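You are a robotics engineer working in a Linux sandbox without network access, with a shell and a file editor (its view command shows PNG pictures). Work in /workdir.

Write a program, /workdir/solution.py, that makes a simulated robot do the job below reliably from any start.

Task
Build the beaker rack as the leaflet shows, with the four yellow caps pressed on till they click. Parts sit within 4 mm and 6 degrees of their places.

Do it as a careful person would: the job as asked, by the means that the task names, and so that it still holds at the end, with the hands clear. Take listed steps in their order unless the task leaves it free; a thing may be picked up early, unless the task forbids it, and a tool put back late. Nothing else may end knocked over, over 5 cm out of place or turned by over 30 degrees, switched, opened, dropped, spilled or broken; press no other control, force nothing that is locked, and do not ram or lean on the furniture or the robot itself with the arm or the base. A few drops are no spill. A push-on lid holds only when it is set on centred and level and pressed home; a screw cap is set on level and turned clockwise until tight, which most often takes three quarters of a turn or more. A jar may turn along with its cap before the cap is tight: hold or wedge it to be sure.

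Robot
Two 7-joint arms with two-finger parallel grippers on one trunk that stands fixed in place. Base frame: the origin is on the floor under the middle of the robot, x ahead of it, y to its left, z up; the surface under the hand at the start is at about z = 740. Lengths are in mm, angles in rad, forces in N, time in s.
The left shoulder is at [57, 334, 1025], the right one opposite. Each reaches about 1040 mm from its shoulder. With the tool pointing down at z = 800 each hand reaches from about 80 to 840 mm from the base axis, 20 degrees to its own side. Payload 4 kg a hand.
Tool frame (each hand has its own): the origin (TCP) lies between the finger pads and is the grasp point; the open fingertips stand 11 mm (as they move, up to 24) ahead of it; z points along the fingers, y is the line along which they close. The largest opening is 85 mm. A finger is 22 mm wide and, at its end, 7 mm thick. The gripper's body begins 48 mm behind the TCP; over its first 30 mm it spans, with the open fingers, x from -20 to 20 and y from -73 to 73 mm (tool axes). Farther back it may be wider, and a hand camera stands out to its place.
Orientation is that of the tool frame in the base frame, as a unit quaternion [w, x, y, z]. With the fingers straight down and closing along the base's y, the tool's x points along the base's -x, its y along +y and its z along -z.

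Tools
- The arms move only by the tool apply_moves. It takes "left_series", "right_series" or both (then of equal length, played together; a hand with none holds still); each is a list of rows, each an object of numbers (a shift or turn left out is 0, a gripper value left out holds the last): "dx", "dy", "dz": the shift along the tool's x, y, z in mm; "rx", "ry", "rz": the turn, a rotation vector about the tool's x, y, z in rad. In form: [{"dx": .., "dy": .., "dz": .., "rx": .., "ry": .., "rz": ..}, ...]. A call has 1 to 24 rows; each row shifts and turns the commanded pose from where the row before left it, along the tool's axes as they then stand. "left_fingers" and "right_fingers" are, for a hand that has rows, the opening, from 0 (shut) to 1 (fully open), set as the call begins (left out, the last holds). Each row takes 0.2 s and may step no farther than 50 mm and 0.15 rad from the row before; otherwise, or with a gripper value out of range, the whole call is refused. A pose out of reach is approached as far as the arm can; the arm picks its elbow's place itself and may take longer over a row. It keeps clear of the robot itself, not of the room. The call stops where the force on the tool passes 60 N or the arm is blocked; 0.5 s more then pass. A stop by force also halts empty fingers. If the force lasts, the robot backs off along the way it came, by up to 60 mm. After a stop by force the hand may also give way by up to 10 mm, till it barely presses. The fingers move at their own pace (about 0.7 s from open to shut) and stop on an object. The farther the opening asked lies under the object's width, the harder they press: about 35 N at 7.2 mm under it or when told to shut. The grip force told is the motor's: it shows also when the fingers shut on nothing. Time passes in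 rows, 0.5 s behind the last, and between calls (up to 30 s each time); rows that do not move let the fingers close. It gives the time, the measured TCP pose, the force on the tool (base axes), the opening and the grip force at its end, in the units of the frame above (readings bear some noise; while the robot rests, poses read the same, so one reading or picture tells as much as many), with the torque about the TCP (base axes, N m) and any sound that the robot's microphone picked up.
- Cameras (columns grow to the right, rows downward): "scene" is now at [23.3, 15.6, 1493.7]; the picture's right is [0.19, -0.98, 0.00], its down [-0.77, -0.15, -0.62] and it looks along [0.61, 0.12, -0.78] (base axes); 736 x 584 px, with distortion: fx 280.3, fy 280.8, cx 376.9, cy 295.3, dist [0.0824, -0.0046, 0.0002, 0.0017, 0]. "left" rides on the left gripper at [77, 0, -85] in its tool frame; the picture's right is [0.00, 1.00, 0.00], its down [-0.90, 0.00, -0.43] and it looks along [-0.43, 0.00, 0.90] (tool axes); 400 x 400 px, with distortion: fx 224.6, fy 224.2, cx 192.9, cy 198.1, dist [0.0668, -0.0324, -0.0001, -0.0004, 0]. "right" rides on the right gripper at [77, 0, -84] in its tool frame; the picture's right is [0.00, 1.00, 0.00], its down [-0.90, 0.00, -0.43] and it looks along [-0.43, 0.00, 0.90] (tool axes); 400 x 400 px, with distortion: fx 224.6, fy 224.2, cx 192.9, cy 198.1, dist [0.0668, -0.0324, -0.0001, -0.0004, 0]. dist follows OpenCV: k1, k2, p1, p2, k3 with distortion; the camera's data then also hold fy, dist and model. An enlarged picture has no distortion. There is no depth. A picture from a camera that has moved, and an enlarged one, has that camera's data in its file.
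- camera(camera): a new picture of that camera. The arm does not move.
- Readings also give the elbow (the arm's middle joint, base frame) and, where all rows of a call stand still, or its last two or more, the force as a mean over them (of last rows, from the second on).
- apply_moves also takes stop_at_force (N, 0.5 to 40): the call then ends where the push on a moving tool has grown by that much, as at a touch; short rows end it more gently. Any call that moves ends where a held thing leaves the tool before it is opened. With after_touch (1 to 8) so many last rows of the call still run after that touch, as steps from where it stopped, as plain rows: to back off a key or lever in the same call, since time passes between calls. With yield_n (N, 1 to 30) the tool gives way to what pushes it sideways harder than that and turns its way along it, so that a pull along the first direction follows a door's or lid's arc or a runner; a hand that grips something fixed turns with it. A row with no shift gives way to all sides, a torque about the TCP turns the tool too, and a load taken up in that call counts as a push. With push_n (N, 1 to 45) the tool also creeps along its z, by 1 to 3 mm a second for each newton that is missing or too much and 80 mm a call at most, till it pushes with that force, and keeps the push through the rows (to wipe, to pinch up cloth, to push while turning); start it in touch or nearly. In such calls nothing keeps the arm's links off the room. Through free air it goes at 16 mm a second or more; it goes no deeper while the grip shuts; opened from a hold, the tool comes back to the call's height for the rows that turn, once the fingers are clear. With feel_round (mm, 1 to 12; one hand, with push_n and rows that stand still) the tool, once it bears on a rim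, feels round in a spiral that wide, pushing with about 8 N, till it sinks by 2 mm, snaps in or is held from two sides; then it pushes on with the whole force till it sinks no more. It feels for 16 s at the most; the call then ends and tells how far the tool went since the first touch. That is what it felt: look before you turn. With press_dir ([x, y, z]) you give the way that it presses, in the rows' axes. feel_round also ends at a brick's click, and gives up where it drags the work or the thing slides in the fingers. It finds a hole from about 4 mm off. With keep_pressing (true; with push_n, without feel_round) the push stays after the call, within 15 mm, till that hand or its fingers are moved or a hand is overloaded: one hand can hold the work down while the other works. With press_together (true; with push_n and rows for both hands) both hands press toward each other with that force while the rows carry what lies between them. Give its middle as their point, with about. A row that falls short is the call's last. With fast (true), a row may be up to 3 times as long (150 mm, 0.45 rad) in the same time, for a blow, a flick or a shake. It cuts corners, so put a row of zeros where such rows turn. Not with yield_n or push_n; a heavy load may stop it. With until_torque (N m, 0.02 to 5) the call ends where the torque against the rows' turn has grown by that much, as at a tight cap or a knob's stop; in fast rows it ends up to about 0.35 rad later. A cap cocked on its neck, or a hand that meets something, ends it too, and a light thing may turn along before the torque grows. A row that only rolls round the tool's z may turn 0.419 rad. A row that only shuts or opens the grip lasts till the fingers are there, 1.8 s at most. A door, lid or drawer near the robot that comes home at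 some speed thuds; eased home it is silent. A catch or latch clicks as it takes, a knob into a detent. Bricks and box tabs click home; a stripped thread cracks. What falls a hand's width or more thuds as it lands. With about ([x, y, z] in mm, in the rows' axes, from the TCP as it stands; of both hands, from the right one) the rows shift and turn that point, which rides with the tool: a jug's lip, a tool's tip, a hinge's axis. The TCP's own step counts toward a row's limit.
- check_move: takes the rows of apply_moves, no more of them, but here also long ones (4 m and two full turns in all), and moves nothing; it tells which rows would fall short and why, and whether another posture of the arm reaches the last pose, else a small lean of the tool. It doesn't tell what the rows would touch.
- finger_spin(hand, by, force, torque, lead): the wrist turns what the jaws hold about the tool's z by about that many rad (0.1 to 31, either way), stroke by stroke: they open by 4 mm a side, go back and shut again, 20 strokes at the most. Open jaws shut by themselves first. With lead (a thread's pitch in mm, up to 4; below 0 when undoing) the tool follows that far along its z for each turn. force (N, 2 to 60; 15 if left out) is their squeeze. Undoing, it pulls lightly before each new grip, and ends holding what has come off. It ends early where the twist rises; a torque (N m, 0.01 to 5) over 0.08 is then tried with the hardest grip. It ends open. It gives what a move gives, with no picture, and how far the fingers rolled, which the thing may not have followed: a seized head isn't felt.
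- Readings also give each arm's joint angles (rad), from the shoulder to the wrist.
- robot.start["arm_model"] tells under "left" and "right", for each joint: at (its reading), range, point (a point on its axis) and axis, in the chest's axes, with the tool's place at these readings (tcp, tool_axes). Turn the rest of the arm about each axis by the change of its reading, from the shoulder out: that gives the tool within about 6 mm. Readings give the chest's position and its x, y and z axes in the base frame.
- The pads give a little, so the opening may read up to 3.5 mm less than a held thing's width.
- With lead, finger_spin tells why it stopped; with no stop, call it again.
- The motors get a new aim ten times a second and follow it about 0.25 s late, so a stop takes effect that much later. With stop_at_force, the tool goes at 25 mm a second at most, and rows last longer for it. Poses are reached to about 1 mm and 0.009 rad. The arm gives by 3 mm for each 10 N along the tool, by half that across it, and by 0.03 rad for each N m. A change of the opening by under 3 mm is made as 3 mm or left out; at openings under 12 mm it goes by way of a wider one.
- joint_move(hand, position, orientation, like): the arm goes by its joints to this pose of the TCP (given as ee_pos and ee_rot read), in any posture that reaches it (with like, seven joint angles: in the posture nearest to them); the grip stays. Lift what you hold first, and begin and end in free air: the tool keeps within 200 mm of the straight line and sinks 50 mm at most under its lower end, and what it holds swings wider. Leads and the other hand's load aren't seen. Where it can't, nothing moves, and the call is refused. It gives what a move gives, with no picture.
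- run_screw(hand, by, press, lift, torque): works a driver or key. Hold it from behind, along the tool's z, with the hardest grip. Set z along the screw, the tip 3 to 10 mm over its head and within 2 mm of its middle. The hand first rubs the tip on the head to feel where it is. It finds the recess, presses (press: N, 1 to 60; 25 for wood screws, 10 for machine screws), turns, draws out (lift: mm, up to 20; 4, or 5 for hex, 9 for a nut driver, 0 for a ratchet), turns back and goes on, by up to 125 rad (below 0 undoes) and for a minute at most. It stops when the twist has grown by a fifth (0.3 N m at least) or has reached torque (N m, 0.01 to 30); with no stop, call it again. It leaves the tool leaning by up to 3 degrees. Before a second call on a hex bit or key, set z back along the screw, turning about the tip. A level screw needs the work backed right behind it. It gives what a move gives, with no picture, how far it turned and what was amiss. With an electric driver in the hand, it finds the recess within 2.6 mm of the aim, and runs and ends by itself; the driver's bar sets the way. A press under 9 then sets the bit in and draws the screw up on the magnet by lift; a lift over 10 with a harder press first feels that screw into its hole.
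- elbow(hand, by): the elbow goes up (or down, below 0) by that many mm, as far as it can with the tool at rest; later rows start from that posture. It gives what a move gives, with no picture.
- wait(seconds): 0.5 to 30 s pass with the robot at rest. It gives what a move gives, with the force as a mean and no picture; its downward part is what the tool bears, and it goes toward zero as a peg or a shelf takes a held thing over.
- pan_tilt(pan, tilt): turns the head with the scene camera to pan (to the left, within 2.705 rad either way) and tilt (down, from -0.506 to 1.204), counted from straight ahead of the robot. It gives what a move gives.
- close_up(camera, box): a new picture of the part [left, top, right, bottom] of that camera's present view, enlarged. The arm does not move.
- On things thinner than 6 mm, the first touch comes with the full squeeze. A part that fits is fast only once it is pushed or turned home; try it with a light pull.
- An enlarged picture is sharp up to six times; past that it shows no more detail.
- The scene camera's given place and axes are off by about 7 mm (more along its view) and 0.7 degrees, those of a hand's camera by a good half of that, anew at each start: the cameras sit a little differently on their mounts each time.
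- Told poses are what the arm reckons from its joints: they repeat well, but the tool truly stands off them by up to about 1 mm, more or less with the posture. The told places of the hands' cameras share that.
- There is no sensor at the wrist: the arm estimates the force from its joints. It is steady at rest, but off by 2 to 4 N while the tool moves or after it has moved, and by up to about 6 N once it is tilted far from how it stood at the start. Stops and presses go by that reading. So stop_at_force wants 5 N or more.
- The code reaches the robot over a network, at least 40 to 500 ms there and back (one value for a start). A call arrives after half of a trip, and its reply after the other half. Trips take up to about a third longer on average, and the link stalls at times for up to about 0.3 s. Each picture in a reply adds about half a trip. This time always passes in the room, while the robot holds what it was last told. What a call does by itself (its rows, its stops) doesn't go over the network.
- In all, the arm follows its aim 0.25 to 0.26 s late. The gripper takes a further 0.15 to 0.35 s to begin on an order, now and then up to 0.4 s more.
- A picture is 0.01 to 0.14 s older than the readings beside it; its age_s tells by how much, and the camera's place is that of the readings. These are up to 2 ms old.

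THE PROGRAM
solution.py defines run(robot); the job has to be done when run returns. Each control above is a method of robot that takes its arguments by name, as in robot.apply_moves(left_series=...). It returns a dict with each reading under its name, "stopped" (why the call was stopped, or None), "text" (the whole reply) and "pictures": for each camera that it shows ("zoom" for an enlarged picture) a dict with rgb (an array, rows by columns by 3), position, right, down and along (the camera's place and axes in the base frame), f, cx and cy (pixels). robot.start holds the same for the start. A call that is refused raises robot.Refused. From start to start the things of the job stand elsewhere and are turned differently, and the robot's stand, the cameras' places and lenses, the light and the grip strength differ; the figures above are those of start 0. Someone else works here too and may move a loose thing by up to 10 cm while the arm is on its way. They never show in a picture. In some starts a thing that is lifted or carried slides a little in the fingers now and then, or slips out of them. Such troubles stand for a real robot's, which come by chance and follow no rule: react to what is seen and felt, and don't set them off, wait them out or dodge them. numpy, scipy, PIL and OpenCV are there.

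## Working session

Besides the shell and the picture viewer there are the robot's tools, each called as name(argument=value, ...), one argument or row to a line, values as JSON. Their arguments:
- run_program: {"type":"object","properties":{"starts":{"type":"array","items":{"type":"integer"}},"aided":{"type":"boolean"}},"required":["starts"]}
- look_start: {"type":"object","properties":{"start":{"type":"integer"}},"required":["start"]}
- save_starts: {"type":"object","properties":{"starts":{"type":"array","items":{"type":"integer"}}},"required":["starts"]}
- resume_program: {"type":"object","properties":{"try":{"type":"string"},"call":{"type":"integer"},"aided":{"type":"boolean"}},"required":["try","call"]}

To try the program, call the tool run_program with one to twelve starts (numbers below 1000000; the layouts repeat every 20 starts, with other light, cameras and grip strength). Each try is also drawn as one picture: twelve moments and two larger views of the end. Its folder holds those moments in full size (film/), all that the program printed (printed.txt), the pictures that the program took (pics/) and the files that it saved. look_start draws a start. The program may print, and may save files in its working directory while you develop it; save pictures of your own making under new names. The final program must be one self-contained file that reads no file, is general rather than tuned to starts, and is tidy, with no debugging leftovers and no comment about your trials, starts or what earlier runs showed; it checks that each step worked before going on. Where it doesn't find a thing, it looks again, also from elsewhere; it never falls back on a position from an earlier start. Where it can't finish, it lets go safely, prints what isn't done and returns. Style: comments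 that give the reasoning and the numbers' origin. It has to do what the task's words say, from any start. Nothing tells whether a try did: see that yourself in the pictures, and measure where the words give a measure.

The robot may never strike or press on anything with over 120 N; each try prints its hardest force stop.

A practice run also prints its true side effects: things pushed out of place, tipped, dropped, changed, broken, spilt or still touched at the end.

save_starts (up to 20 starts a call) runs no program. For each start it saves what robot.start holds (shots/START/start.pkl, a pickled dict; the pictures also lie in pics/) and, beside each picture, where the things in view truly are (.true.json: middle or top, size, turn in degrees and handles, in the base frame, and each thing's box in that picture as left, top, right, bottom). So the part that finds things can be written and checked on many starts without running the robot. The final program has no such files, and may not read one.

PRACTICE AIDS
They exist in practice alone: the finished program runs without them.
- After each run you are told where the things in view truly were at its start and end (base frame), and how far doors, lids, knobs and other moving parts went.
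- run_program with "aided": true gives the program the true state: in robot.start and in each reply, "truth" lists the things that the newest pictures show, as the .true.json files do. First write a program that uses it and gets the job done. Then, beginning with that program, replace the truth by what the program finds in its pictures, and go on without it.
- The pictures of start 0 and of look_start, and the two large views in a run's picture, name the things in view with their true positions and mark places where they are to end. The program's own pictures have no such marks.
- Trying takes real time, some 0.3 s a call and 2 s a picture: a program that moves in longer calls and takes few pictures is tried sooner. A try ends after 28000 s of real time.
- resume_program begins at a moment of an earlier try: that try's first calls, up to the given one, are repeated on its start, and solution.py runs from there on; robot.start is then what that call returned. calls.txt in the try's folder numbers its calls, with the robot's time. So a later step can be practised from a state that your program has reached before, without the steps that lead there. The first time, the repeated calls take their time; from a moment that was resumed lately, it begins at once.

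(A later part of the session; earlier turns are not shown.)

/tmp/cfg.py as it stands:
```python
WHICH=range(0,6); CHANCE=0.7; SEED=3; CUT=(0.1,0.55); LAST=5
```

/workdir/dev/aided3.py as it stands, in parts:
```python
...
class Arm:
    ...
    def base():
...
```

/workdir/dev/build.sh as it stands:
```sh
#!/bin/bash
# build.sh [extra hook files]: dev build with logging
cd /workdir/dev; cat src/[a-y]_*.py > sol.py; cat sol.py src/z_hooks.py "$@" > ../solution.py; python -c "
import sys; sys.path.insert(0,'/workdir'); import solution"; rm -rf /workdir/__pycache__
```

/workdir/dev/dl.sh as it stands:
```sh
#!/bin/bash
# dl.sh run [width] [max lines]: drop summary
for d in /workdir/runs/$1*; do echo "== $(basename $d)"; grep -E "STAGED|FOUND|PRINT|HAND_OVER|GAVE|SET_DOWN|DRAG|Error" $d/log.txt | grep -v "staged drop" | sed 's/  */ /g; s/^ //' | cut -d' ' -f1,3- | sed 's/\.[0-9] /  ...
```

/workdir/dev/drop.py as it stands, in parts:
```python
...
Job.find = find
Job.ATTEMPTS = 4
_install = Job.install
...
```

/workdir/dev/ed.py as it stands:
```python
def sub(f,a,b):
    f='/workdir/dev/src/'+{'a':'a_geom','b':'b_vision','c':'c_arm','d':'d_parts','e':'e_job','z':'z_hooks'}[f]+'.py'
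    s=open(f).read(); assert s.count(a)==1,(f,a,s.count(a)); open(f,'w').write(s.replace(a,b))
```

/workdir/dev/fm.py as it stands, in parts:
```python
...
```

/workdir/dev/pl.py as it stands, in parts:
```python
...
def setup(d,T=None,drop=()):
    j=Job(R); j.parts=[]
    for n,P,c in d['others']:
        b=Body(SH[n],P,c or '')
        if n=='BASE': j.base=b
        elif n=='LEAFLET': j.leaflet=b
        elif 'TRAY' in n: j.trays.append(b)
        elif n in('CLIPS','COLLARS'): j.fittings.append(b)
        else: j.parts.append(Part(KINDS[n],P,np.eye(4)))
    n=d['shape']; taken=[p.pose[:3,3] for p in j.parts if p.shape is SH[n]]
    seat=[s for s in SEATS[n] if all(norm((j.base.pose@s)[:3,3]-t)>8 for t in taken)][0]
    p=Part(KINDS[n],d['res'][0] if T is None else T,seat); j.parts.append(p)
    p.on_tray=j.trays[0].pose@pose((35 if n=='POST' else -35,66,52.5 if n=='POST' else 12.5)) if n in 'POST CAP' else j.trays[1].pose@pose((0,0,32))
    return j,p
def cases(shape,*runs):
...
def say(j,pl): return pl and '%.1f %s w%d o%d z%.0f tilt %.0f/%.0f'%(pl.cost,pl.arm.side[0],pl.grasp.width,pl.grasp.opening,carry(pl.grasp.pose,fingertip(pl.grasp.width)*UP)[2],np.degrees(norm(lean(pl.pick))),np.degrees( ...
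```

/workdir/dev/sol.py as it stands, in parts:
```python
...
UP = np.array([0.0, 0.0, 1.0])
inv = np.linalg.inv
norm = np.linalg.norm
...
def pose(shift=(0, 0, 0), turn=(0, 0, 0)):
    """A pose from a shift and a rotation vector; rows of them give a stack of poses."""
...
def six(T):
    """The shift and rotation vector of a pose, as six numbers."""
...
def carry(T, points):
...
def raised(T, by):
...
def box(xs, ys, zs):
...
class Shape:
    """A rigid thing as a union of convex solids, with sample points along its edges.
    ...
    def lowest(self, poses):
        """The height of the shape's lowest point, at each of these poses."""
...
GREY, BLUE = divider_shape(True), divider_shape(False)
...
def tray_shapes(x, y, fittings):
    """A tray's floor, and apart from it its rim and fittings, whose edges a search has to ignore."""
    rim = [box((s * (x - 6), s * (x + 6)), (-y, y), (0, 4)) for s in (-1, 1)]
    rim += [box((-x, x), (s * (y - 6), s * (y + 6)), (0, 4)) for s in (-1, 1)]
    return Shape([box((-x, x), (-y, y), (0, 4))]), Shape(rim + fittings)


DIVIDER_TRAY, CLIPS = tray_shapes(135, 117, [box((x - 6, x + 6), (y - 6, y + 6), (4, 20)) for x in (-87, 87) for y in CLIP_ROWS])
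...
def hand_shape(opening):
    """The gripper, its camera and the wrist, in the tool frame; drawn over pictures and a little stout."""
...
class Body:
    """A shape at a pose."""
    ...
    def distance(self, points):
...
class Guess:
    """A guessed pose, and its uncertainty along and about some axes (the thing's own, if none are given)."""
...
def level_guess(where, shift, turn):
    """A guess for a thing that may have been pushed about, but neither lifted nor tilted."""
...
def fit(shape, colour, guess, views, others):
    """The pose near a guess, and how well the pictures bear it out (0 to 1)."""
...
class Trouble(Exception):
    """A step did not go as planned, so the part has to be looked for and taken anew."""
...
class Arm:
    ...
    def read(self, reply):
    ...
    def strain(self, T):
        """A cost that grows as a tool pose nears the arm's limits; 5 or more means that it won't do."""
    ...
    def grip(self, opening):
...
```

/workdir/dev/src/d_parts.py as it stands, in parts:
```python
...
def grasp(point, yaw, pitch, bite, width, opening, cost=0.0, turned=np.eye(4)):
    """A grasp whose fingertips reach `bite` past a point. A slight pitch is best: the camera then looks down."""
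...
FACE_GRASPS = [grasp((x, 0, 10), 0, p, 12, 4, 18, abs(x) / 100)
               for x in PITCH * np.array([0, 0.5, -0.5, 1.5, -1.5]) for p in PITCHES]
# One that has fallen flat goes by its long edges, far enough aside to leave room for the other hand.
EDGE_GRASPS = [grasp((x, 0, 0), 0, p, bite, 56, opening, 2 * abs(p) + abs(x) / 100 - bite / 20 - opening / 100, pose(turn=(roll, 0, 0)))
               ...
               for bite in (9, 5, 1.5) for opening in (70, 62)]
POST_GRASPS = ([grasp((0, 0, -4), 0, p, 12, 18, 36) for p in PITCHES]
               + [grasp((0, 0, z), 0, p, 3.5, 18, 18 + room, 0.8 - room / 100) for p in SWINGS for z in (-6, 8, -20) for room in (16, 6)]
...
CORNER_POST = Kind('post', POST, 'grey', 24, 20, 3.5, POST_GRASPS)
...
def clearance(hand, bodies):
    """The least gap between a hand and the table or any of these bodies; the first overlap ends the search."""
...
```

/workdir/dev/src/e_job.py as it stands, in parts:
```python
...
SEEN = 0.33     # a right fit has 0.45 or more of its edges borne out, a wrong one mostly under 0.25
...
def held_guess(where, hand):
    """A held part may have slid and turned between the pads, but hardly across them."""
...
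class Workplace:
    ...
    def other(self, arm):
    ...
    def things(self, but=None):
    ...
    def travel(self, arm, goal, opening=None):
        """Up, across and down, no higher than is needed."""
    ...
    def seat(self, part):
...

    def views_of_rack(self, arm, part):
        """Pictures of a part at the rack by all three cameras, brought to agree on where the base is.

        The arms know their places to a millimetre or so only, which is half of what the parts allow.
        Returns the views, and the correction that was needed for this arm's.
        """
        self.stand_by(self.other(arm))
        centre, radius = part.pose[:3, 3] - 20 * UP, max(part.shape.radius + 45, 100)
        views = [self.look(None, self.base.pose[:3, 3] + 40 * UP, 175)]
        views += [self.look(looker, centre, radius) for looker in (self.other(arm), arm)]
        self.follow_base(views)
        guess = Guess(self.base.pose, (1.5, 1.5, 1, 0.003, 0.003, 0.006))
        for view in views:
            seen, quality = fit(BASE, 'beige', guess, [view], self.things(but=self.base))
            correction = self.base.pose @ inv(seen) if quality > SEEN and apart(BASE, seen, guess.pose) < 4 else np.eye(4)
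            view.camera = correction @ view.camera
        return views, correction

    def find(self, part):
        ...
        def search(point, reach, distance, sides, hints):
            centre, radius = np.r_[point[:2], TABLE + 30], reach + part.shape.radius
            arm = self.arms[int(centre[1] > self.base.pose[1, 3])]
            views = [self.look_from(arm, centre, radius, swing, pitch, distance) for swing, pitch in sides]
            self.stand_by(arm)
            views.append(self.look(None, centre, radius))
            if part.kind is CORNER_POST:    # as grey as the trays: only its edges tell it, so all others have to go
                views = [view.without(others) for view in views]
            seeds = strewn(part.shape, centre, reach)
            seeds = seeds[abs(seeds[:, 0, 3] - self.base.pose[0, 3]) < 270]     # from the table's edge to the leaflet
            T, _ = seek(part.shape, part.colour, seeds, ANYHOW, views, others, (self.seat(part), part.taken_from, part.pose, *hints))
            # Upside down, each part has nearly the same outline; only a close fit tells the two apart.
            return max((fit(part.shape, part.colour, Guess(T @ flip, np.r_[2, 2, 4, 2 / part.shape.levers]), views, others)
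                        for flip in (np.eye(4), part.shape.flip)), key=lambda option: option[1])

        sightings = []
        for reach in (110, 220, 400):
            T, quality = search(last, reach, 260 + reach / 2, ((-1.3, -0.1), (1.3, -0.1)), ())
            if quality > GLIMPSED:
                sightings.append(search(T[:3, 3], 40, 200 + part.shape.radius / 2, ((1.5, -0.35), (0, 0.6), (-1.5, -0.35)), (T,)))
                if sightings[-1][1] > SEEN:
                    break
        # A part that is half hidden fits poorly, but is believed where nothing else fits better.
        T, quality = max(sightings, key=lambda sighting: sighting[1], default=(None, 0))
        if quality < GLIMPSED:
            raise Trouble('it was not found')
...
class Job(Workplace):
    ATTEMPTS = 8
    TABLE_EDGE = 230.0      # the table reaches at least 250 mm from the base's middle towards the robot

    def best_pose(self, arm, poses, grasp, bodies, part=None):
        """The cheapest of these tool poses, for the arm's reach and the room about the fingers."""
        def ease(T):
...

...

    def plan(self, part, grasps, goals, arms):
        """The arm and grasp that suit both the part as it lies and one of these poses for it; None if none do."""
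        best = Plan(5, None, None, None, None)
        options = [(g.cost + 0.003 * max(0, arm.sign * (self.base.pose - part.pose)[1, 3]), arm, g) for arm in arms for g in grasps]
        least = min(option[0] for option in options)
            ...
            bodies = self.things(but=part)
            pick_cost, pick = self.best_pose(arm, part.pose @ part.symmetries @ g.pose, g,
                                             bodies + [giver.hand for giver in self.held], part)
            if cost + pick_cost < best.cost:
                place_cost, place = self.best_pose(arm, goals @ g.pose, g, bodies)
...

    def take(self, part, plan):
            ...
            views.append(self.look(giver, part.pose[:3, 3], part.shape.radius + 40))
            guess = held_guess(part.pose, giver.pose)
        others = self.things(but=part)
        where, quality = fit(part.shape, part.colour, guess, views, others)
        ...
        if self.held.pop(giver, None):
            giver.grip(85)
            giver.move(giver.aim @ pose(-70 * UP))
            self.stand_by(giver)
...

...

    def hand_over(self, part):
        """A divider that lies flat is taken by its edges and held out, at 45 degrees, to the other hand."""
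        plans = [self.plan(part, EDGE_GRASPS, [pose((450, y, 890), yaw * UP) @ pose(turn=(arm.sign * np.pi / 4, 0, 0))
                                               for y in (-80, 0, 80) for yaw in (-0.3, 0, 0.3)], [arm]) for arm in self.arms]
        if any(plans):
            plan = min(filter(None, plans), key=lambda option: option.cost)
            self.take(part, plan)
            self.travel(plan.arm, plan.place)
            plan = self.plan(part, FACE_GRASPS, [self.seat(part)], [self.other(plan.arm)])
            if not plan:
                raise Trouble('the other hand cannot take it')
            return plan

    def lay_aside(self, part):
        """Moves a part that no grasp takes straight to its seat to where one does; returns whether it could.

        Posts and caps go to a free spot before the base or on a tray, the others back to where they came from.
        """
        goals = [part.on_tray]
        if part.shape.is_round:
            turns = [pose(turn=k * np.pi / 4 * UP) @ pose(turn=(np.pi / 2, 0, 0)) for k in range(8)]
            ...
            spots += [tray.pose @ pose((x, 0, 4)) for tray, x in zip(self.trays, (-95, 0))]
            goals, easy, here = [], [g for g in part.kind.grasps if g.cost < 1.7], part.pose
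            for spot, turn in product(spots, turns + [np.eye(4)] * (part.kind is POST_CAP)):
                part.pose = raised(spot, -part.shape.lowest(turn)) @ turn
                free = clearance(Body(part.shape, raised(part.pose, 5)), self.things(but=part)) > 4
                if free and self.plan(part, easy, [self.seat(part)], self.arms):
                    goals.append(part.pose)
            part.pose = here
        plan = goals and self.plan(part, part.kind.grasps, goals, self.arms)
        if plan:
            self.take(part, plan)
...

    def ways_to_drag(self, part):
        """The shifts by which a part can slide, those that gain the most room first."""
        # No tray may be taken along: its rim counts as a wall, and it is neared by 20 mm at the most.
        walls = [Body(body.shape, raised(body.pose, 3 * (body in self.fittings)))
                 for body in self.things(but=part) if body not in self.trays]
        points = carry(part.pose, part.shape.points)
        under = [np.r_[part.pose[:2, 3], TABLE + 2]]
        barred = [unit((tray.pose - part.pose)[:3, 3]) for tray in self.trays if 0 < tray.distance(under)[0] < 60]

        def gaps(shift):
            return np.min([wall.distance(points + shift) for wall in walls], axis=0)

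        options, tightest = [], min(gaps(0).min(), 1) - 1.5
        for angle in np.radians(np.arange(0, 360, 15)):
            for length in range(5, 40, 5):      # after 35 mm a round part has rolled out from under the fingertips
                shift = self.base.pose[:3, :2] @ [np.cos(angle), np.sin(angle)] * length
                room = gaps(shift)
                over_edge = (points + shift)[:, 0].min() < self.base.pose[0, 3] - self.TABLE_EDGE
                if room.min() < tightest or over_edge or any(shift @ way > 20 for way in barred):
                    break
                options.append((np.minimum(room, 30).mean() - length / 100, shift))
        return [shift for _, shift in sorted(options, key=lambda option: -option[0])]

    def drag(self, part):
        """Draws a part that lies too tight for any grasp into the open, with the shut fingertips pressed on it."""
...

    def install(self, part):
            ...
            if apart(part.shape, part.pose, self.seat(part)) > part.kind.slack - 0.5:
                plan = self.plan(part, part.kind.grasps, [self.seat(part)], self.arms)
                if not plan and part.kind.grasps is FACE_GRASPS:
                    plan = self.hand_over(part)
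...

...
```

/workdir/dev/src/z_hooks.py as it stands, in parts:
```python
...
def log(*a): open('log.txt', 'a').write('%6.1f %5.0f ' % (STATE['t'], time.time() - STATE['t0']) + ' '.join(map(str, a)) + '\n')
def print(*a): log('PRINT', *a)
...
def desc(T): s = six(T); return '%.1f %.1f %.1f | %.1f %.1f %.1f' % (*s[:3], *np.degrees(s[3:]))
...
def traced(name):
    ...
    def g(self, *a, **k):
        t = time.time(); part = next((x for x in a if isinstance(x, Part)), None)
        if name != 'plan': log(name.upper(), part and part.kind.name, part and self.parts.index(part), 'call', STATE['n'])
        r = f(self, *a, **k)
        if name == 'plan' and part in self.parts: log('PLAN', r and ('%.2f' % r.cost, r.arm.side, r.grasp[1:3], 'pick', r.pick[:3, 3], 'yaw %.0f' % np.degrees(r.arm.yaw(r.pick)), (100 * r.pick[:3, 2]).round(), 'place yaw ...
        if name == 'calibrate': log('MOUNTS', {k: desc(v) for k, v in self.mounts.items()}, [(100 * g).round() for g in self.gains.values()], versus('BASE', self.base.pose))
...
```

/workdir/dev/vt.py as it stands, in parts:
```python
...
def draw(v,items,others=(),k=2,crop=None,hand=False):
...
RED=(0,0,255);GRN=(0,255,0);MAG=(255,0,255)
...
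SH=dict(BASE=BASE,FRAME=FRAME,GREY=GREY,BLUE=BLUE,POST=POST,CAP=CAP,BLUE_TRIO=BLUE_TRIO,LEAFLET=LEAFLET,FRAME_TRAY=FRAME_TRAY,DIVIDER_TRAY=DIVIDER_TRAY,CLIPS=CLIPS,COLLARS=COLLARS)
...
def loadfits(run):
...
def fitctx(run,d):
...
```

```bash
cd /workdir/dev; ./dl.sh 026 85 24
```

```text
== 026_start29
76 DROP 0
137 FOUND 546.5 -268.0 749.6 E [ 0.5 0. -0.4] tilt 105.6/106
137 HAND_OVER grey 0 call 57
137 DRAG grey 0 call 57
199 FOUND 533.1 -271.1 750.3 E [ 0.1 -0.1 0.3] tilt 107.4/108
199 HAND_OVER grey 0 call 81
199 DRAG grey 0 call 81
263 FOUND 526.1 -271.0 750.3 E [ 0.1 -0. 0.3] tilt 107.4/108
263 HAND_OVER grey 0 call 105
263 DRAG grey 0 call 105
326 FOUND 525.8 -271.1 750.3 E [ 0.8 -0.1 0.3] tilt 107.4/108
326 HAND_OVER grey 0 call 129
326 DRAG grey 0 call 129
345 grey: it does not come to lie well
404 FOUND 525.4 -269.6 750.1 E [ 0.4 -0.6 0.1] tilt 105.7/106
404 HAND_OVER grey 0 call 159
404 DRAG grey 0 call 159
469 FOUND 525.2 -269.4 749.9 E [ 0.2 -0.4 -0.1] tilt 105.6/106
469 HAND_OVER grey 0 call 183
469 DRAG grey 0 call 183
534 FOUND 524.8 -269.2 750.0 E [-0.2 -0.2 -0. ] tilt 105.6/106
534 HAND_OVER grey 0 call 207
534 DRAG grey 0 call 207
599 FOUND 492.2 -270.3 750.2 E [ 0.2 -0.3 0.2] tilt 105.6/106
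== 026_start32
74 DROP 0
135 FOUND 588.9 -74.6 772.0 E [ 0.9 0.4 -0. ] tilt 98.0/98
135 HAND_OVER grey 0 call 56
209 DROP 1
266 FOUND 573.3 -169.3 753.2 E [ 0.3 0.7 -0.8] tilt 110.4/111
266 HAND_OVER grey 1 call 121
266 DRAG grey 1 call 121
325 FOUND 561.3 -167.4 752.6 E [ 0.3 -0.4 -0.4] tilt 109.7/111
325 HAND_OVER grey 1 call 145
325 DRAG grey 1 call 145
385 FOUND 536.0 -172.6 753.1 E [ 1. 0.4 -0.9] tilt 101.3/103
385 HAND_OVER grey 1 call 169
385 DRAG grey 1 call 169
447 FOUND 505.7 -170.7 749.5 E [ 0.7 0.3 -0.5] tilt 99.4/101
447 HAND_OVER grey 1 call 193
447 DRAG grey 1 call 193
465 grey: it does not come to lie well
522 FOUND 481.7 -175.7 749.7 E [ 0.7 0.3 -0.3] tilt 99.9/101
522 HAND_OVER grey 1 call 223
522 DRAG grey 1 call 223
582 FOUND 481.9 -178.8 749.8 E [ 0.9 0.2 -0.2] tilt 100.6/102
582 HAND_OVER grey 1 call 247
582 DRAG grey 1 call 247
641 FOUND 485.4 -177.7 749.9 E [ 0.4 0.3 -0.1] tilt 100.6/102
== 026_start34
121 DROP 2
178 FOUND 473.8 -190.0 786.2 E [-0.2 0. 1.2] tilt 91.8/92
178 HAND_OVER grey 2 call 91
246 DROP 3
302 FOUND 515.1 -385.1 779.0 E [-0.9 -0.1 -0. ] tilt 39.8/40
302 HAND_OVER blue 3 call 155
302 DRAG blue 3 call 155
359 FOUND 515.5 -385.1 779.2 E [-0.5 -0.1 0.2] tilt 39.8/40
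359 HAND_OVER blue 3 call 179
359 DRAG blue 3 call 179
418 FOUND 515.5 -385.1 779.2 E [-0.5 -0.1 0.2] tilt 39.9/40
418 HAND_OVER blue 3 call 203
418 DRAG blue 3 call 203
477 FOUND 514.9 -385.3 779.1 E [-1.1 -0.3 0.1] tilt 39.8/40
477 HAND_OVER blue 3 call 227
477 DRAG blue 3 call 227
497 blue: it does not come to lie well
551 FOUND 515.4 -384.0 780.2 E [-0.6 1. 1.2] tilt 36.2/40
551 HAND_OVER blue 3 call 257
570 blue: the fingers missed it
623 FOUND 506.3 -442.1 772.3 E [-0.7 -2.1 0.3] tilt 4.2/0
623 HAND_OVER blue 3 call 289
623 DRAG blue 3 call 289
679 FOUND 519.3 -386.4 773.3 E [-0.7 -0.4 1.3] tilt 13.7/13
```

```bash
cd /workdir/dev && cat > /tmp/tr.py <<'EOF'
from pl import *
sp=[]
for run in ('026_start29','026_start32','026_start34'):
    cs=[(k,d) for r,k,d in cases('GREY BLUE',run)]
    print(run,[(k,d['res'][0][:3,3].round().tolist()) for k,d in cs][:9])
EOF
python - < /tmp/tr.py
```

```text
026_start29 [(30, [546.0, -268.0, 749.0]), (37, [533.0, -271.0, 750.0]), (44, [526.0, -271.0, 750.0]), (79, [492.0, -270.0, 750.0]), (86, [459.0, -272.0, 750.0]), (93, [424.0, -270.0, 750.0]), (126, [531.0, -261.0, 752.0]), (133, [544.0, -260.0, 752.0]), (140, [542.0, -265.0, 752.0])]
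026_start32 [(30, [589.0, -75.0, 772.0]), (50, [573.0, -169.0, 753.0]), (57, [561.0, -167.0, 752.0]), (64, [536.0, -173.0, 753.0]), (71, [506.0, -171.0, 749.0]), (78, [482.0, -176.0, 750.0]), (135, [542.0, -194.0, 773.0])]
026_start34 [(52, [474.0, -190.0, 786.0]), (72, [515.0, -385.0, 779.0]), (108, [506.0, -442.0, 772.0]), (115, [519.0, -386.0, 773.0]), (137, [513.0, -396.0, 772.0]), (162, [522.0, -297.0, 782.0])]
```

```bash
cd /workdir/dev && python fm.py 320 026_start29:30:1 026_start29:30:3 026_start32:50:1 026_start32:78:1 026_start34:72:1 026_start34:162:1
```

```text
(no output)
```

View /tmp/a.png

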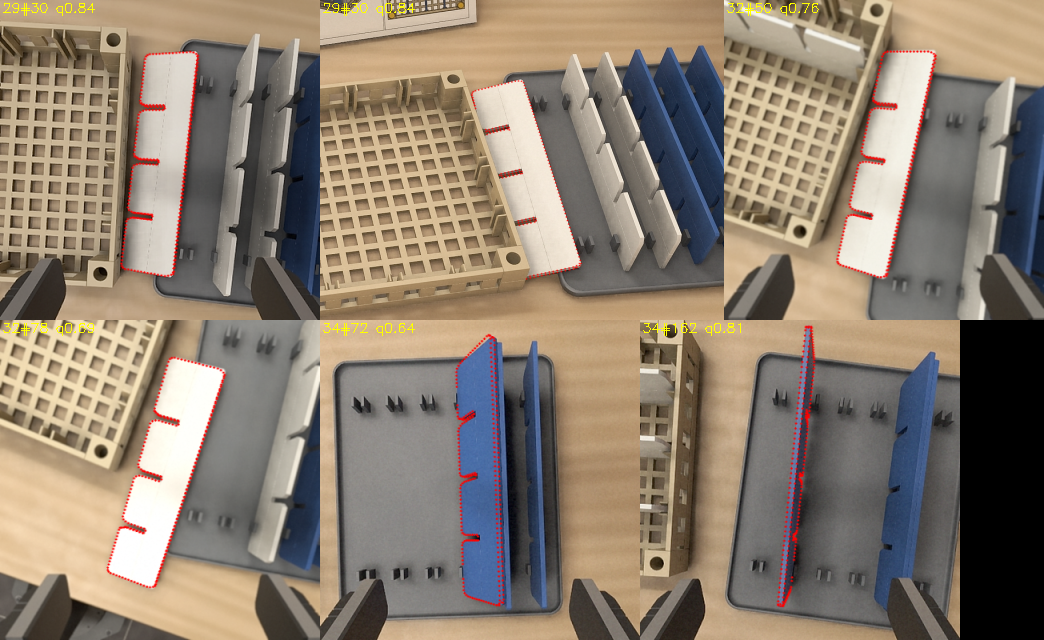

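```bash
cd /workdir/dev && cat > /tmp/tr.py <<'EOF'
from pl import *
for run in ('026_start29','026_start32'):
  for r,k,d in cases('GREY',run):
    j,p=setup(d); L=inv(j.trays[1].pose)@p.pose
    if L[2,3]>16: continue
    s=-np.sign(L[2,1]); out=[]
    for x in (-100,100):
        a,b=carry(L,[(x,2*s,-28),(x,2*s,28)])
        out.append('x%.0f: (%.0f,%.1f)-(%.0f,%.1f) z@117 %.1f'%(a[0],a[1],a[2],b[1],b[2],a[2]+(b[2]-a[2])*(117-a[1])/(b[1]-a[1])))
    print(k,*out,sep=' | ')
d=loadfits('026_start34')[162]; sh,vs,ot=fitctx('026_start34',d)
d=loadfits('026_start29')[30]; sh,vs,ot=fitctx('026_start29',d); t=[b for b in ot if b.shape is DIVIDER_TRAY][0]
S=Shape([box((-135,135),(-117,117),(0,8))]); cv2.imwrite('/tmp/a.png',np.hstack([draw(vs[i],[(S,t.pose,RED)],[],k=1.3) for i in (0,2)]))
EOF
python - < /tmp/tr.py
```

```text
30 | x102: (96,15.1)-(150,0.2) z@117 9.3 | x-98: (95,15.8)-(149,0.9) z@117 9.8
37 | x88: (93,16.9)-(146,0.3) z@117 9.4 | x-112: (93,17.4)-(146,0.8) z@117 9.9
44 | x81: (93,16.8)-(146,0.3) z@117 9.4 | x-119: (93,17.2)-(146,0.7) z@117 9.8
79 | x48: (96,15.2)-(150,0.3) z@117 9.5 | x-152: (91,17.0)-(145,2.1) z@117 9.9
86 | x-185: (90,17.5)-(144,2.5) z@117 9.9 | x15: (96,15.3)-(150,0.3) z@117 9.3
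93 | x-20: (95,16.0)-(149,0.5) z@117 9.6 | x-220: (94,16.6)-(148,1.0) z@117 9.9
126 | x88: (109,14.9)-(163,2.8) z@117 13.0 | x-112: (96,19.3)-(151,7.2) z@117 14.6
133 | x101: (109,13.2)-(164,1.5) z@117 11.6 | x-98: (97,20.0)-(152,8.3) z@117 15.7
140 | x99: (104,15.1)-(158,0.5) z@117 11.5 | x-101: (93,21.8)-(147,7.2) z@117 15.4
203 | x102: (93,16.3)-(147,2.7) z@117 10.2 | x-98: (94,22.7)-(148,9.1) z@117 16.9
50 | x130: (80,22.8)-(133,3.4) z@117 9.2 | x-70: (97,18.5)-(149,-0.9) z@117 11.1
57 | x118: (83,21.6)-(135,2.8) z@117 9.4 | x-81: (103,17.8)-(155,-1.0) z@117 12.6
64 | x91: (80,21.7)-(134,10.9) z@117 14.3 | x-108: (103,10.4)-(158,-0.4) z@117 7.6
71 | x-137: (111,8.3)-(165,-0.7) z@117 7.2 | x62: (87,14.3)-(142,5.3) z@117 9.3
78 | x37: (86,14.6)-(141,5.1) z@117 9.3 | x-161: (110,8.5)-(164,-1.0) z@117 7.2
```

View /tmp/a.png

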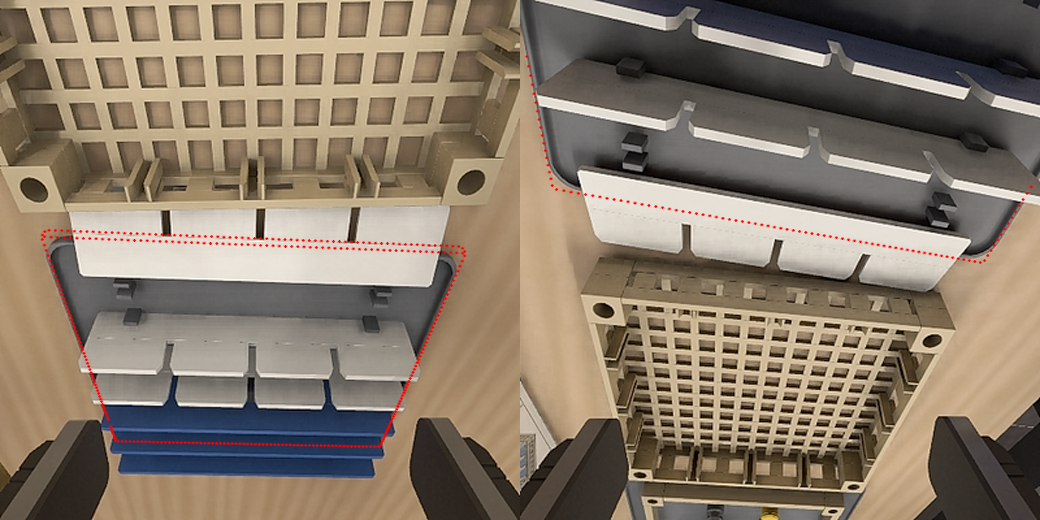

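```bash
cd /workdir/dev && cp -r src /tmp/src_026 && cat > /tmp/p.py <<'EOF'
from ed import sub
import re
sub('a', '''    rim = [box((s * (x - 6), s * (x + 6)), (-y, y), (0, 4)) for s in (-1, 1)]
    rim += [box((-x, x), (s * (y - 6), s * (y + 6)), (0, 4)) for s in (-1, 1)]
''', '''    section = np.array([(-6, 0), (6, 0), (-6, 4), (6, 4), (-3, 9), (1, 9)])
    rim = [np.array([(s * (x + d), end, z) for d, z in section for end in (-y, y)], float) for s in (-1, 1)]
    rim += [np.array([(end, s * (y + d), z) for d, z in section for end in (-x, x)], float) for s in (-1, 1)]
''')
s=open('src/d_parts.py').read()
a=s.index("# One that has fallen flat goes"); b=s.index("POST_GRASPS =")
s=s[:a]+'''# One that has fallen goes to the other hand first, so it is taken well aside. If it lies flat, or tilted
# by `lean`, it goes by its long edges; if it leans on something, by its faces, at a corner or an end.
FALLEN_GRASPS = (
    [grasp((x, 0, 0), 0, p, bite + 28 * abs(np.sin(lean)), round(56 * np.cos(lean) + 4 * abs(np.sin(lean))), opening,
           2 * abs(p) + abs(lean) + abs(x) / 100 - bite / 20 - opening / 100, pose(turn=(roll + lean, 0, 0)))
     for x in (30, -30, 85, -85, 101, -101) for roll in (np.pi / 2, -np.pi / 2) for lean in np.arange(-3, 4) / 10
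     for p, bite in ((0, 9), (0, 5), (0, 1.5), (0.25, 5), (-0.25, 5)) for opening in (70, 62)]
    + [grasp((x, 0, z), yaw, p, 14, 4, opening, 0.3 - opening / 100, pose(turn=(roll, 0, 0)))
       for x in (103, -103) for z in (14, 0, -14) for roll in (0, np.pi) for yaw in (0, np.pi)
       for p in np.arange(-4, 5) * 0.35 for opening in (18, 11)])
'''+s[b:]
open('src/d_parts.py','w').write(s)
s=open('src/e_job.py').read()
a=s.index("    def hand_over(self, part):"); b=s.index("    def lay_aside(self, part):")
s=s[:a]+'''    def hand_over(self, part):
        """Takes a fallen divider any way it can, and holds it out, leaning to the other hand; returns that hand's plan."""
        for g, giver in product(sorted(FALLEN_GRASPS, key=lambda each: each.cost), self.arms):
            if self.best_pose(giver, part.pose @ part.symmetries @ g.pose, g, self.things(but=part), part)[0] > 2:
                continue
            taker = self.other(giver)
            for lean, turn in product((np.pi / 4, 0.4), (0, np.pi / 2)):
                goals = [pose((450, y, 920), yaw * UP) @ pose(turn=(giver.sign * lean, 0, 0)) @ pose(turn=turn * UP)
                         for y in (-80, 0, 80) for yaw in (-0.3, 0, 0.3)]
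                first = self.plan(part, part.pose, [g], goals, [giver])
                if first and self.plan(part, first.place @ inv(g.pose), FACE_GRASPS, [self.seat(part)], [taker],
                                       [Body(hand_shape(g.width), first.place)]):
                    self.take(part, first)
                    self.travel(giver, first.place)
                    second = self.plan(part, part.pose, FACE_GRASPS, [self.seat(part)], [taker], [giver.hand])
                    if not second:
                        raise Trouble('the other hand cannot take it')
                    return second

'''+s[b:]
a=s.index("    def ways_to_drag(self, part):"); b=s.index("    def drag(self, part):")
s=s[:a]+'''    def ways_to_drag(self, part):
        """The longest free slide in each direction, those that gain the most room first."""
        walls = [body for body in self.things(but=part) if body not in self.trays]
        points = carry(part.pose, part.shape.points)
        x, y, _ = part.pose[:3, 2 if part.shape.is_round else 0]
        longest = 35 if part.shape.is_round else 60     # by then a round part has rolled out from under the fingertips

        def gaps(shift):
            return np.min([wall.distance(points + shift) for wall in walls], axis=0)

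        options, tightest = [], min(gaps(0).min(), 1) - 1.5
        for angle in np.arctan2(y, x) + np.arange(24) * np.pi / 12:
            free = None
            for shift in np.arange(5, longest + 1, 5)[:, None] * [np.cos(angle), np.sin(angle), 0]:
                over_edge = (part.pose - self.base.pose)[0, 3] + shift[0] < -self.TABLE_EDGE
                if gaps(shift).min() < tightest or over_edge:
                    break
                free = shift
            if free is not None:
                options.append(free)
        return sorted(options, key=lambda shift: -np.minimum(gaps(shift), 30).mean() - norm(shift) / 20)

'''+s[b:]
open('src/e_job.py','w').write(s)
sub('e','''    TABLE_EDGE = 230.0      # the table reaches at least 250 mm from the base's middle towards the robot
''','''    TABLE_EDGE = 190.0      # a part's middle stays 60 mm inside the table's edge, 250 mm or more before the base's
''')
sub('e','''    def plan(self, part, grasps, goals, arms):
        """The arm and grasp that suit both the part as it lies and one of these poses for it; None if none do."""
''','''    def plan(self, part, start, grasps, goals, arms, in_the_way=()):
        """The arm and grasp that suit both the part at its start and one of the goals for it; None if none do."""
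''')
sub('e','''arm.sign * (self.base.pose - part.pose)[1, 3]), arm, g) for arm in arms for g in grasps]''','''arm.sign * (self.base.pose - start)[1, 3]), arm, g) for arm in arms for g in grasps]''')
sub('e','''            pick_cost, pick = self.best_pose(arm, part.pose @ part.symmetries @ g.pose, g,
                                             bodies + [giver.hand for giver in self.held], part)
''','''            pick_cost, pick = self.best_pose(arm, start @ part.symmetries @ g.pose, g, [*bodies, *in_the_way], Body(part.shape, start))
''')
sub('e','''            goals, easy, here = [], [g for g in part.kind.grasps if g.cost < 1.7], part.pose
''','''            goals, easy = [], [g for g in part.kind.grasps if g.cost < 1.7]
''')
sub('e','''                part.pose = raised(spot, -part.shape.lowest(turn)) @ turn
                free = clearance(Body(part.shape, raised(part.pose, 5)), self.things(but=part)) > 4
                if free and self.plan(part, easy, [self.seat(part)], self.arms):
                    goals.append(part.pose)
            part.pose = here
        plan = goals and self.plan(part, part.kind.grasps, goals, self.arms)
''','''                goal = raised(spot, -part.shape.lowest(turn)) @ turn
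                free = clearance(Body(part.shape, raised(goal, 5)), self.things(but=part)) > 4
                if free and self.plan(part, goal, easy, [self.seat(part)], self.arms):
                    goals.append(goal)
        plan = goals and self.plan(part, part.pose, part.kind.grasps, goals, self.arms)
''')
sub('e','''self.plan(part, part.kind.grasps, [self.seat(part)], self.arms)
                if not plan and''','''self.plan(part, part.pose, part.kind.grasps, [self.seat(part)], self.arms)
                if not plan and''')
sub('e','''            guess = held_guess(part.pose, giver.pose)
''','''            guess = Guess(part.pose, (4, 2, 5, 0.08, 0.08, 0.02), giver.pose)   # held by its edges, it may also have tilted
''')
sub('e','''            giver.grip(85)
''','''            giver.grip(giver.opening + 20)
''')
# twins
sub('e','''        sightings = []
        for reach in (110, 220, 400):
            T, quality = search(last, reach, 260 + reach / 2, ((-1.3, -0.1), (1.3, -0.1)), ())
''','''        sightings = []
        for reach in (110, 220, 400):
            T, quality = search(last, reach, 260 + reach / 2, ((-1.3, -0.1), (1.3, -0.1)), ())
''')
sub('e','''            if part.kind is CORNER_POST:    # as grey''','''            self.follow_loose(views, part)
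            if part.kind is CORNER_POST:    # as grey''')
sub('e','''    def views_of_rack(self, arm, part):''','''    def follow_loose(self, views, but):
        """Updates the loose parts like this one: one that has been knocked aside would be mistaken for it."""
        for part in self.parts:
            if part.kind is but.kind and part is not but and part.known and not part.seated:
                others = [body for body in self.things(but=part) if body is not but]
                where, quality = fit(part.shape, part.colour, level_guess(part.pose, 4, 0.025), views, others)
                if quality > SEEN + 0.1:
                    part.pose = where

    def views_of_rack(self, arm, part):''')
sub('z', '''if name == 'plan' and part in self.parts:''', '''if name == 'plan' and traceback.extract_stack()[-2].name == 'install':''')
sub('z', '''        if name != 'plan': log(''', '''        if name == 'take': log('GRASP', a[1].arm.side, a[1].grasp[1:3], six(a[1].grasp.pose)[:3], (100 * a[1].pick[:3, 2]).round(), (100 * a[1].place[:3, 2]).round())
        if name != 'plan': log(''')
EOF
python - < /tmp/p.py; ./build.sh; cat > t25.py <<'EOF'
from pl import *
class Done(Exception): pass
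def fake(j):
    def take(p,pl): print('   take',say(j,pl),six(pl.grasp.pose)[:3].round(),'->',(pl.place[:3,3]-j.base.pose[:3,3]).round(),end=''); raise Done
    j.take=take; j.approach=lambda arm,T,opening=None: None
    for a in j.arms: a.move=lambda *g,**k:None
def dry(j,p):
    fake(j); t=time.time()
    try:
      for _ in range(3):
        a=j.plan(p,p.pose,p.kind.grasps,[j.seat(p)],j.arms)
        if a: print('   direct',say(j,a),end=''); break
        if p.kind.grasps is FACE_GRASPS: j.hand_over(p)
        j.lay_aside(p)
        try: P=p.pose; j.drag(p); print('   drag',(p.pose-P)[:2,3].round(),end='')
        except Trouble as e: print('  ',e,end=''); break
    except Done: pass
    print('   %.0fs'%(time.time()-t),flush=True)
if __name__=='__main__':
  for run,k,d in cases(*sys.argv[1:]):
    j,p=setup(d); print(run[-2:],k,'tilt %.0f'%np.degrees(np.arccos(p.pose[2,2])),end=''); dry(j,p)
EOF
(timeout 560 python t25.py "GREY BLUE" 026_start29 019_start13 > /tmp/o1 2>&1 &); timeout 560 python t25.py "GREY BLUE" 026_start32 026_start34 > /tmp/o2 2>&1; sleep 5; cat /tmp/o1 /tmp/o2
```

```text
29 30 tilt 106   drag [-60.  -1.]   drag [-60.  -1.]   drag [-60.  -1.]   6s
29 37 tilt 107   drag [-60.  -1.]   drag [-60.  -1.]   drag [-60.  -1.]   6s
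29 44 tilt 107   drag [-60.  -1.]   drag [-60.  -1.]   drag [-60.  -1.]   8s
29 79 tilt 106   take 2.3 l w56 o70 z1 tilt 4/56 [101.  12.  -3.] -> [ 17. 173. 167.]   2s
29 86 tilt 106   take 0.5 l w56 o70 z0 tilt 10/51 [85. 15. -2.] -> [  2. 179. 170.]   1s
29 93 tilt 106   drag [-60.  -1.]   drag [-20.  -0.]   drag [5. 1.]   5s
29 126 tilt 103   drag [  7. -19.]   drag [ 5. -1.]   take 0.8 r w56 o62 z1 tilt 2/56 [ 30. -12.  -3.] -> [-51. 112. 167.]   19s
29 133 tilt 102   drag [ -4. -20.]   take 0.9 r w56 o62 z1 tilt 2/56 [ 30. -12.  -3.] -> [-51. 112. 167.]   9s
29 140 tilt 105   drag [  1. -10.]   drag [-3. -4.]   drag [10.  1.]   22s
29 203 tilt 104   drag [-60.  -0.]   take 2.0 r w56 o70 z-0 tilt 14/45 [85. 18.  0.] -> [-168.  205.  173.]   3s
13 129 tilt 80   take 0.0 r w56 o70 z-0 tilt 12/45 [-30. -11.   0.] -> [-154.  -52.  168.]   0s
13 148 tilt 91   take 1.5 r w56 o70 z-0 tilt 10/45 [30. 11.  0.] -> [-159.  125.  168.]   0s
13 178 tilt 0   direct 0.5 l w4 o18 z-2 tilt 9/9   0s
13 196 tilt 0   direct 0.4 r w4 o18 z-2 tilt 9/9   0s
32 30 tilt 98   take 0.0 r w56 o70 z-0 tilt 14/45 [ 30. -11.   0.] -> [-113.  -68.  168.]   1s
32 50 tilt 110   drag [-60.  -6.]   drag [-60.  -6.]   drag [-45.  -4.]   7s
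32 57 tilt 110   drag [-60.  -5.]   drag [-60.  -5.]   drag [-35.  -3.]   7s
32 64 tilt 101   drag [-60.  -4.]   take 1.3 r w56 o70 z-0 tilt 12/45 [30. 18.  0.] -> [-177.   86.  173.]   6s
32 71 tilt 99   drag [-60.  -4.]   take 1.2 r w56 o70 z-0 tilt 9/45 [30. 18.  0.] -> [-177.   86.  173.]   7s
32 78 tilt 100   take 1.6 r w56 o70 z0 tilt 4/51 [101.  15.  -2.] -> [-246.  108.  170.]   2s
32 135 tilt 82   take 0.2 r w56 o70 z-0 tilt 9/45 [ 30. -11.   0.] -> [-115.  -69.  168.]   1s
34 52 tilt 92   take 0.1 r w56 o70 z-0 tilt 12/45 [ 30. -11.   0.] -> [-57. -16. 168.]   1s
34 72 tilt 40   drag [ 5. 60.]   take 0.7 r w56 o62 z-0 tilt 50/45 [ 30. -11.   0.] -> [-57. -16. 168.]   17s
34 108 tilt 4   drag [ 21. -14.]   drag [-36.  42.]   drag [20. 57.]   14s
34 115 tilt 14   drag [-5.  2.]   drag [-5.  2.]   drag [ 3. 60.]   13s
34 137 tilt 3   direct 0.4 r w4 o18 z-2 tilt 9/9   1s
34 162 tilt 7   direct 0.4 r w4 o18 z-2 tilt 14/9   1s
```

```bash
cd /workdir/dev && cat > /tmp/tr.py <<'EOF'
from pl import *
F=loadfits('026_start34'); d=max(F[73],F[74],key=lambda x:x['res'][1]); j,p=setup(d)
print(desc(p.pose)); B=j.things(but=p); names={id(v):k for k,v in SH.items()}
out=[]
for g in FALLEN_GRASPS:
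    if g.width==4:
        T=p.pose@g.pose; s=min(a.strain(T) for a in j.arms)
        if s<8:
            h=Body(hand_shape(g.opening),T); gs=[(clearance(h,[b]),names[id(b.shape)]) for b in B]; m=min(gs)
            out.append((m[0],m[1],s,g.opening,six(g.pose)[:3].round(),T[:3,2].round(2)))
for o in sorted(out,key=lambda o:-o[0])[:8]: print('%.1f %s strain %.1f'%o[:3],*o[3:])
EOF
python - < /tmp/tr.py
```

```text
  515.1  -385.1  779.0 |  -2.41 -59.82  165.45
-6.2 BLUE strain 3.0 11 [-107.   -0.   24.] [-0.3   0.62 -0.72]
-6.9 BLUE strain 0.0 11 [-103.   -0.   24.] [ 0.05  0.64 -0.77]
-7.5 BLUE strain 3.0 18 [-107.   -0.   24.] [-0.3   0.62 -0.72]
-7.6 BLUE strain 0.0 11 [103.  -0.  24.] [ 0.05  0.64 -0.77]
-8.2 BLUE strain 0.0 18 [-103.   -0.   24.] [ 0.05  0.64 -0.77]
-8.4 BLUE strain 0.0 11 [107.  -0.  24.] [ 0.39  0.57 -0.72]
-9.0 BLUE strain 0.0 18 [103.  -0.  24.] [ 0.05  0.64 -0.77]
-9.7 BLUE strain 1.6 11 [-107.   -0.   -4.] [-0.3   0.62 -0.72]
```

```bash
cd /workdir/dev && cat > /tmp/p.py <<'EOF'
from ed import sub
sub('d','(0, 1.5), (0.25, 5)','(0, 1), (0.25, 5)')
sub('e','''        options, tightest = [], min(gaps(0).min(), 1) - 1.5
''','''        def overlap(shift):
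            return -np.minimum(gaps(shift), 0).sum()

        # The models are a little stout, so a part that leans on something seems to overlap it already.
        options, allowed = [], 1.3 * overlap(0) + 4
''')
sub('e','''                if gaps(shift).min() < tightest or over_edge:''','''                if overlap(shift) > allowed or over_edge:''')
EOF
python - < /tmp/p.py; ./build.sh; sed -i 's/^    j=Job(R); j.parts=\[\]/    j=Job(R); j.parts=[]/; s/^    return j,p$/    c=carry(p.pose,p.shape.corners); p.pose=raised(p.pose,-min(0,c[:,2].min()-TABLE,*(t.distance(c).min() for t in j.trays)))\n    return j,p/' pl.py
(timeout 560 python t25.py "GREY BLUE" 026_start29  > /tmp/o1 2>&1 &); timeout 560 python t25.py "GREY BLUE" 026_start32 026_start34 > /tmp/o2 2>&1; sleep 5; cat /tmp/o1 /tmp/o2 | sed 's/ -> \[.*\]//; s/  */ /g' | grep drag
```

```text
29 30 tilt 106 drag [-60. -1.] take 1.7 l w56 o70 z1 tilt 4/56 [101. 13. -3.] 4s
29 37 tilt 107 drag [-60. -1.] take 2.1 r w55 o70 z3 tilt 0/62 [-85. -10. -3.] 4s
29 44 tilt 107 drag [-60. -1.] take 2.1 r w55 o70 z3 tilt 0/62 [-85. -10. -3.] 4s
29 126 tilt 103 drag [20. 1.] drag [-30. -2.] drag [ 3. -9.] 22s
29 133 tilt 102 drag [ 5. -1.] drag [-5. -0.] drag [ 1. -10.] 10s
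29 140 tilt 105 drag [ 2. -5.] drag [-5. -2.] drag [10. 1.] 18s
32 50 tilt 110 drag [-60. -6.] drag [-60. -6.] take 2.4 r w56 o70 z1 tilt 9/56 [30. 13. -3.] 7s
32 57 tilt 110 drag [-60. -5.] drag [-60. -5.] take 3.9 r w55 o70 z3 tilt 3/62 [85. 10. -3.] 7s
34 72 tilt 40 drag [ 5. 60.] take 0.7 r w56 o62 z-0 tilt 50/45 [ 30. -11. 0.] 17s
34 108 tilt 4 drag [ 21. -14.] drag [-40. 3.] drag [40. -3.] 11s
34 115 tilt 14 drag [-10. 3.] drag [4. 2.] drag [5. 1.] 12s
```

```bash
cd /workdir/dev && sed -i 's/Job.ATTEMPTS = 4/Job.ATTEMPTS = 3/' drop.py && ./build.sh /tmp/cfg.py drop.py; for f in $(grep -l "slipped" ../runs/0*/log.txt); do grep -B4 "PRINT.*slipped" $f | grep -E "left the tool|INSERT" | sed 's/  */ /g; s/F \[.*stopped//' | cut -c1-100 | sed "s|^|$(echo $f | cut -d/ -f3) |"; done | head -24
```

```text
020_start28  121.2 111 INSERT grey divider 2 call 61
020_start28  122.5 112 call 62 right [500.1, -208.4, 881.0]  in row 4 (right hand): the held thing left the tool
021_start31  340.8 418 INSERT post 6 call 166
021_start31  342.3 421 call 167 right [549.6, 209.9, 877.0]  in row 4 (right hand): the held thing left the tool
021_start31 2056.7 2403 INSERT cap 13 call 763
021_start31 2060.2 2409 call 764 left [660.2, 57.3, 896.3]  in row 15 (left hand): the held thing left the tool;
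```

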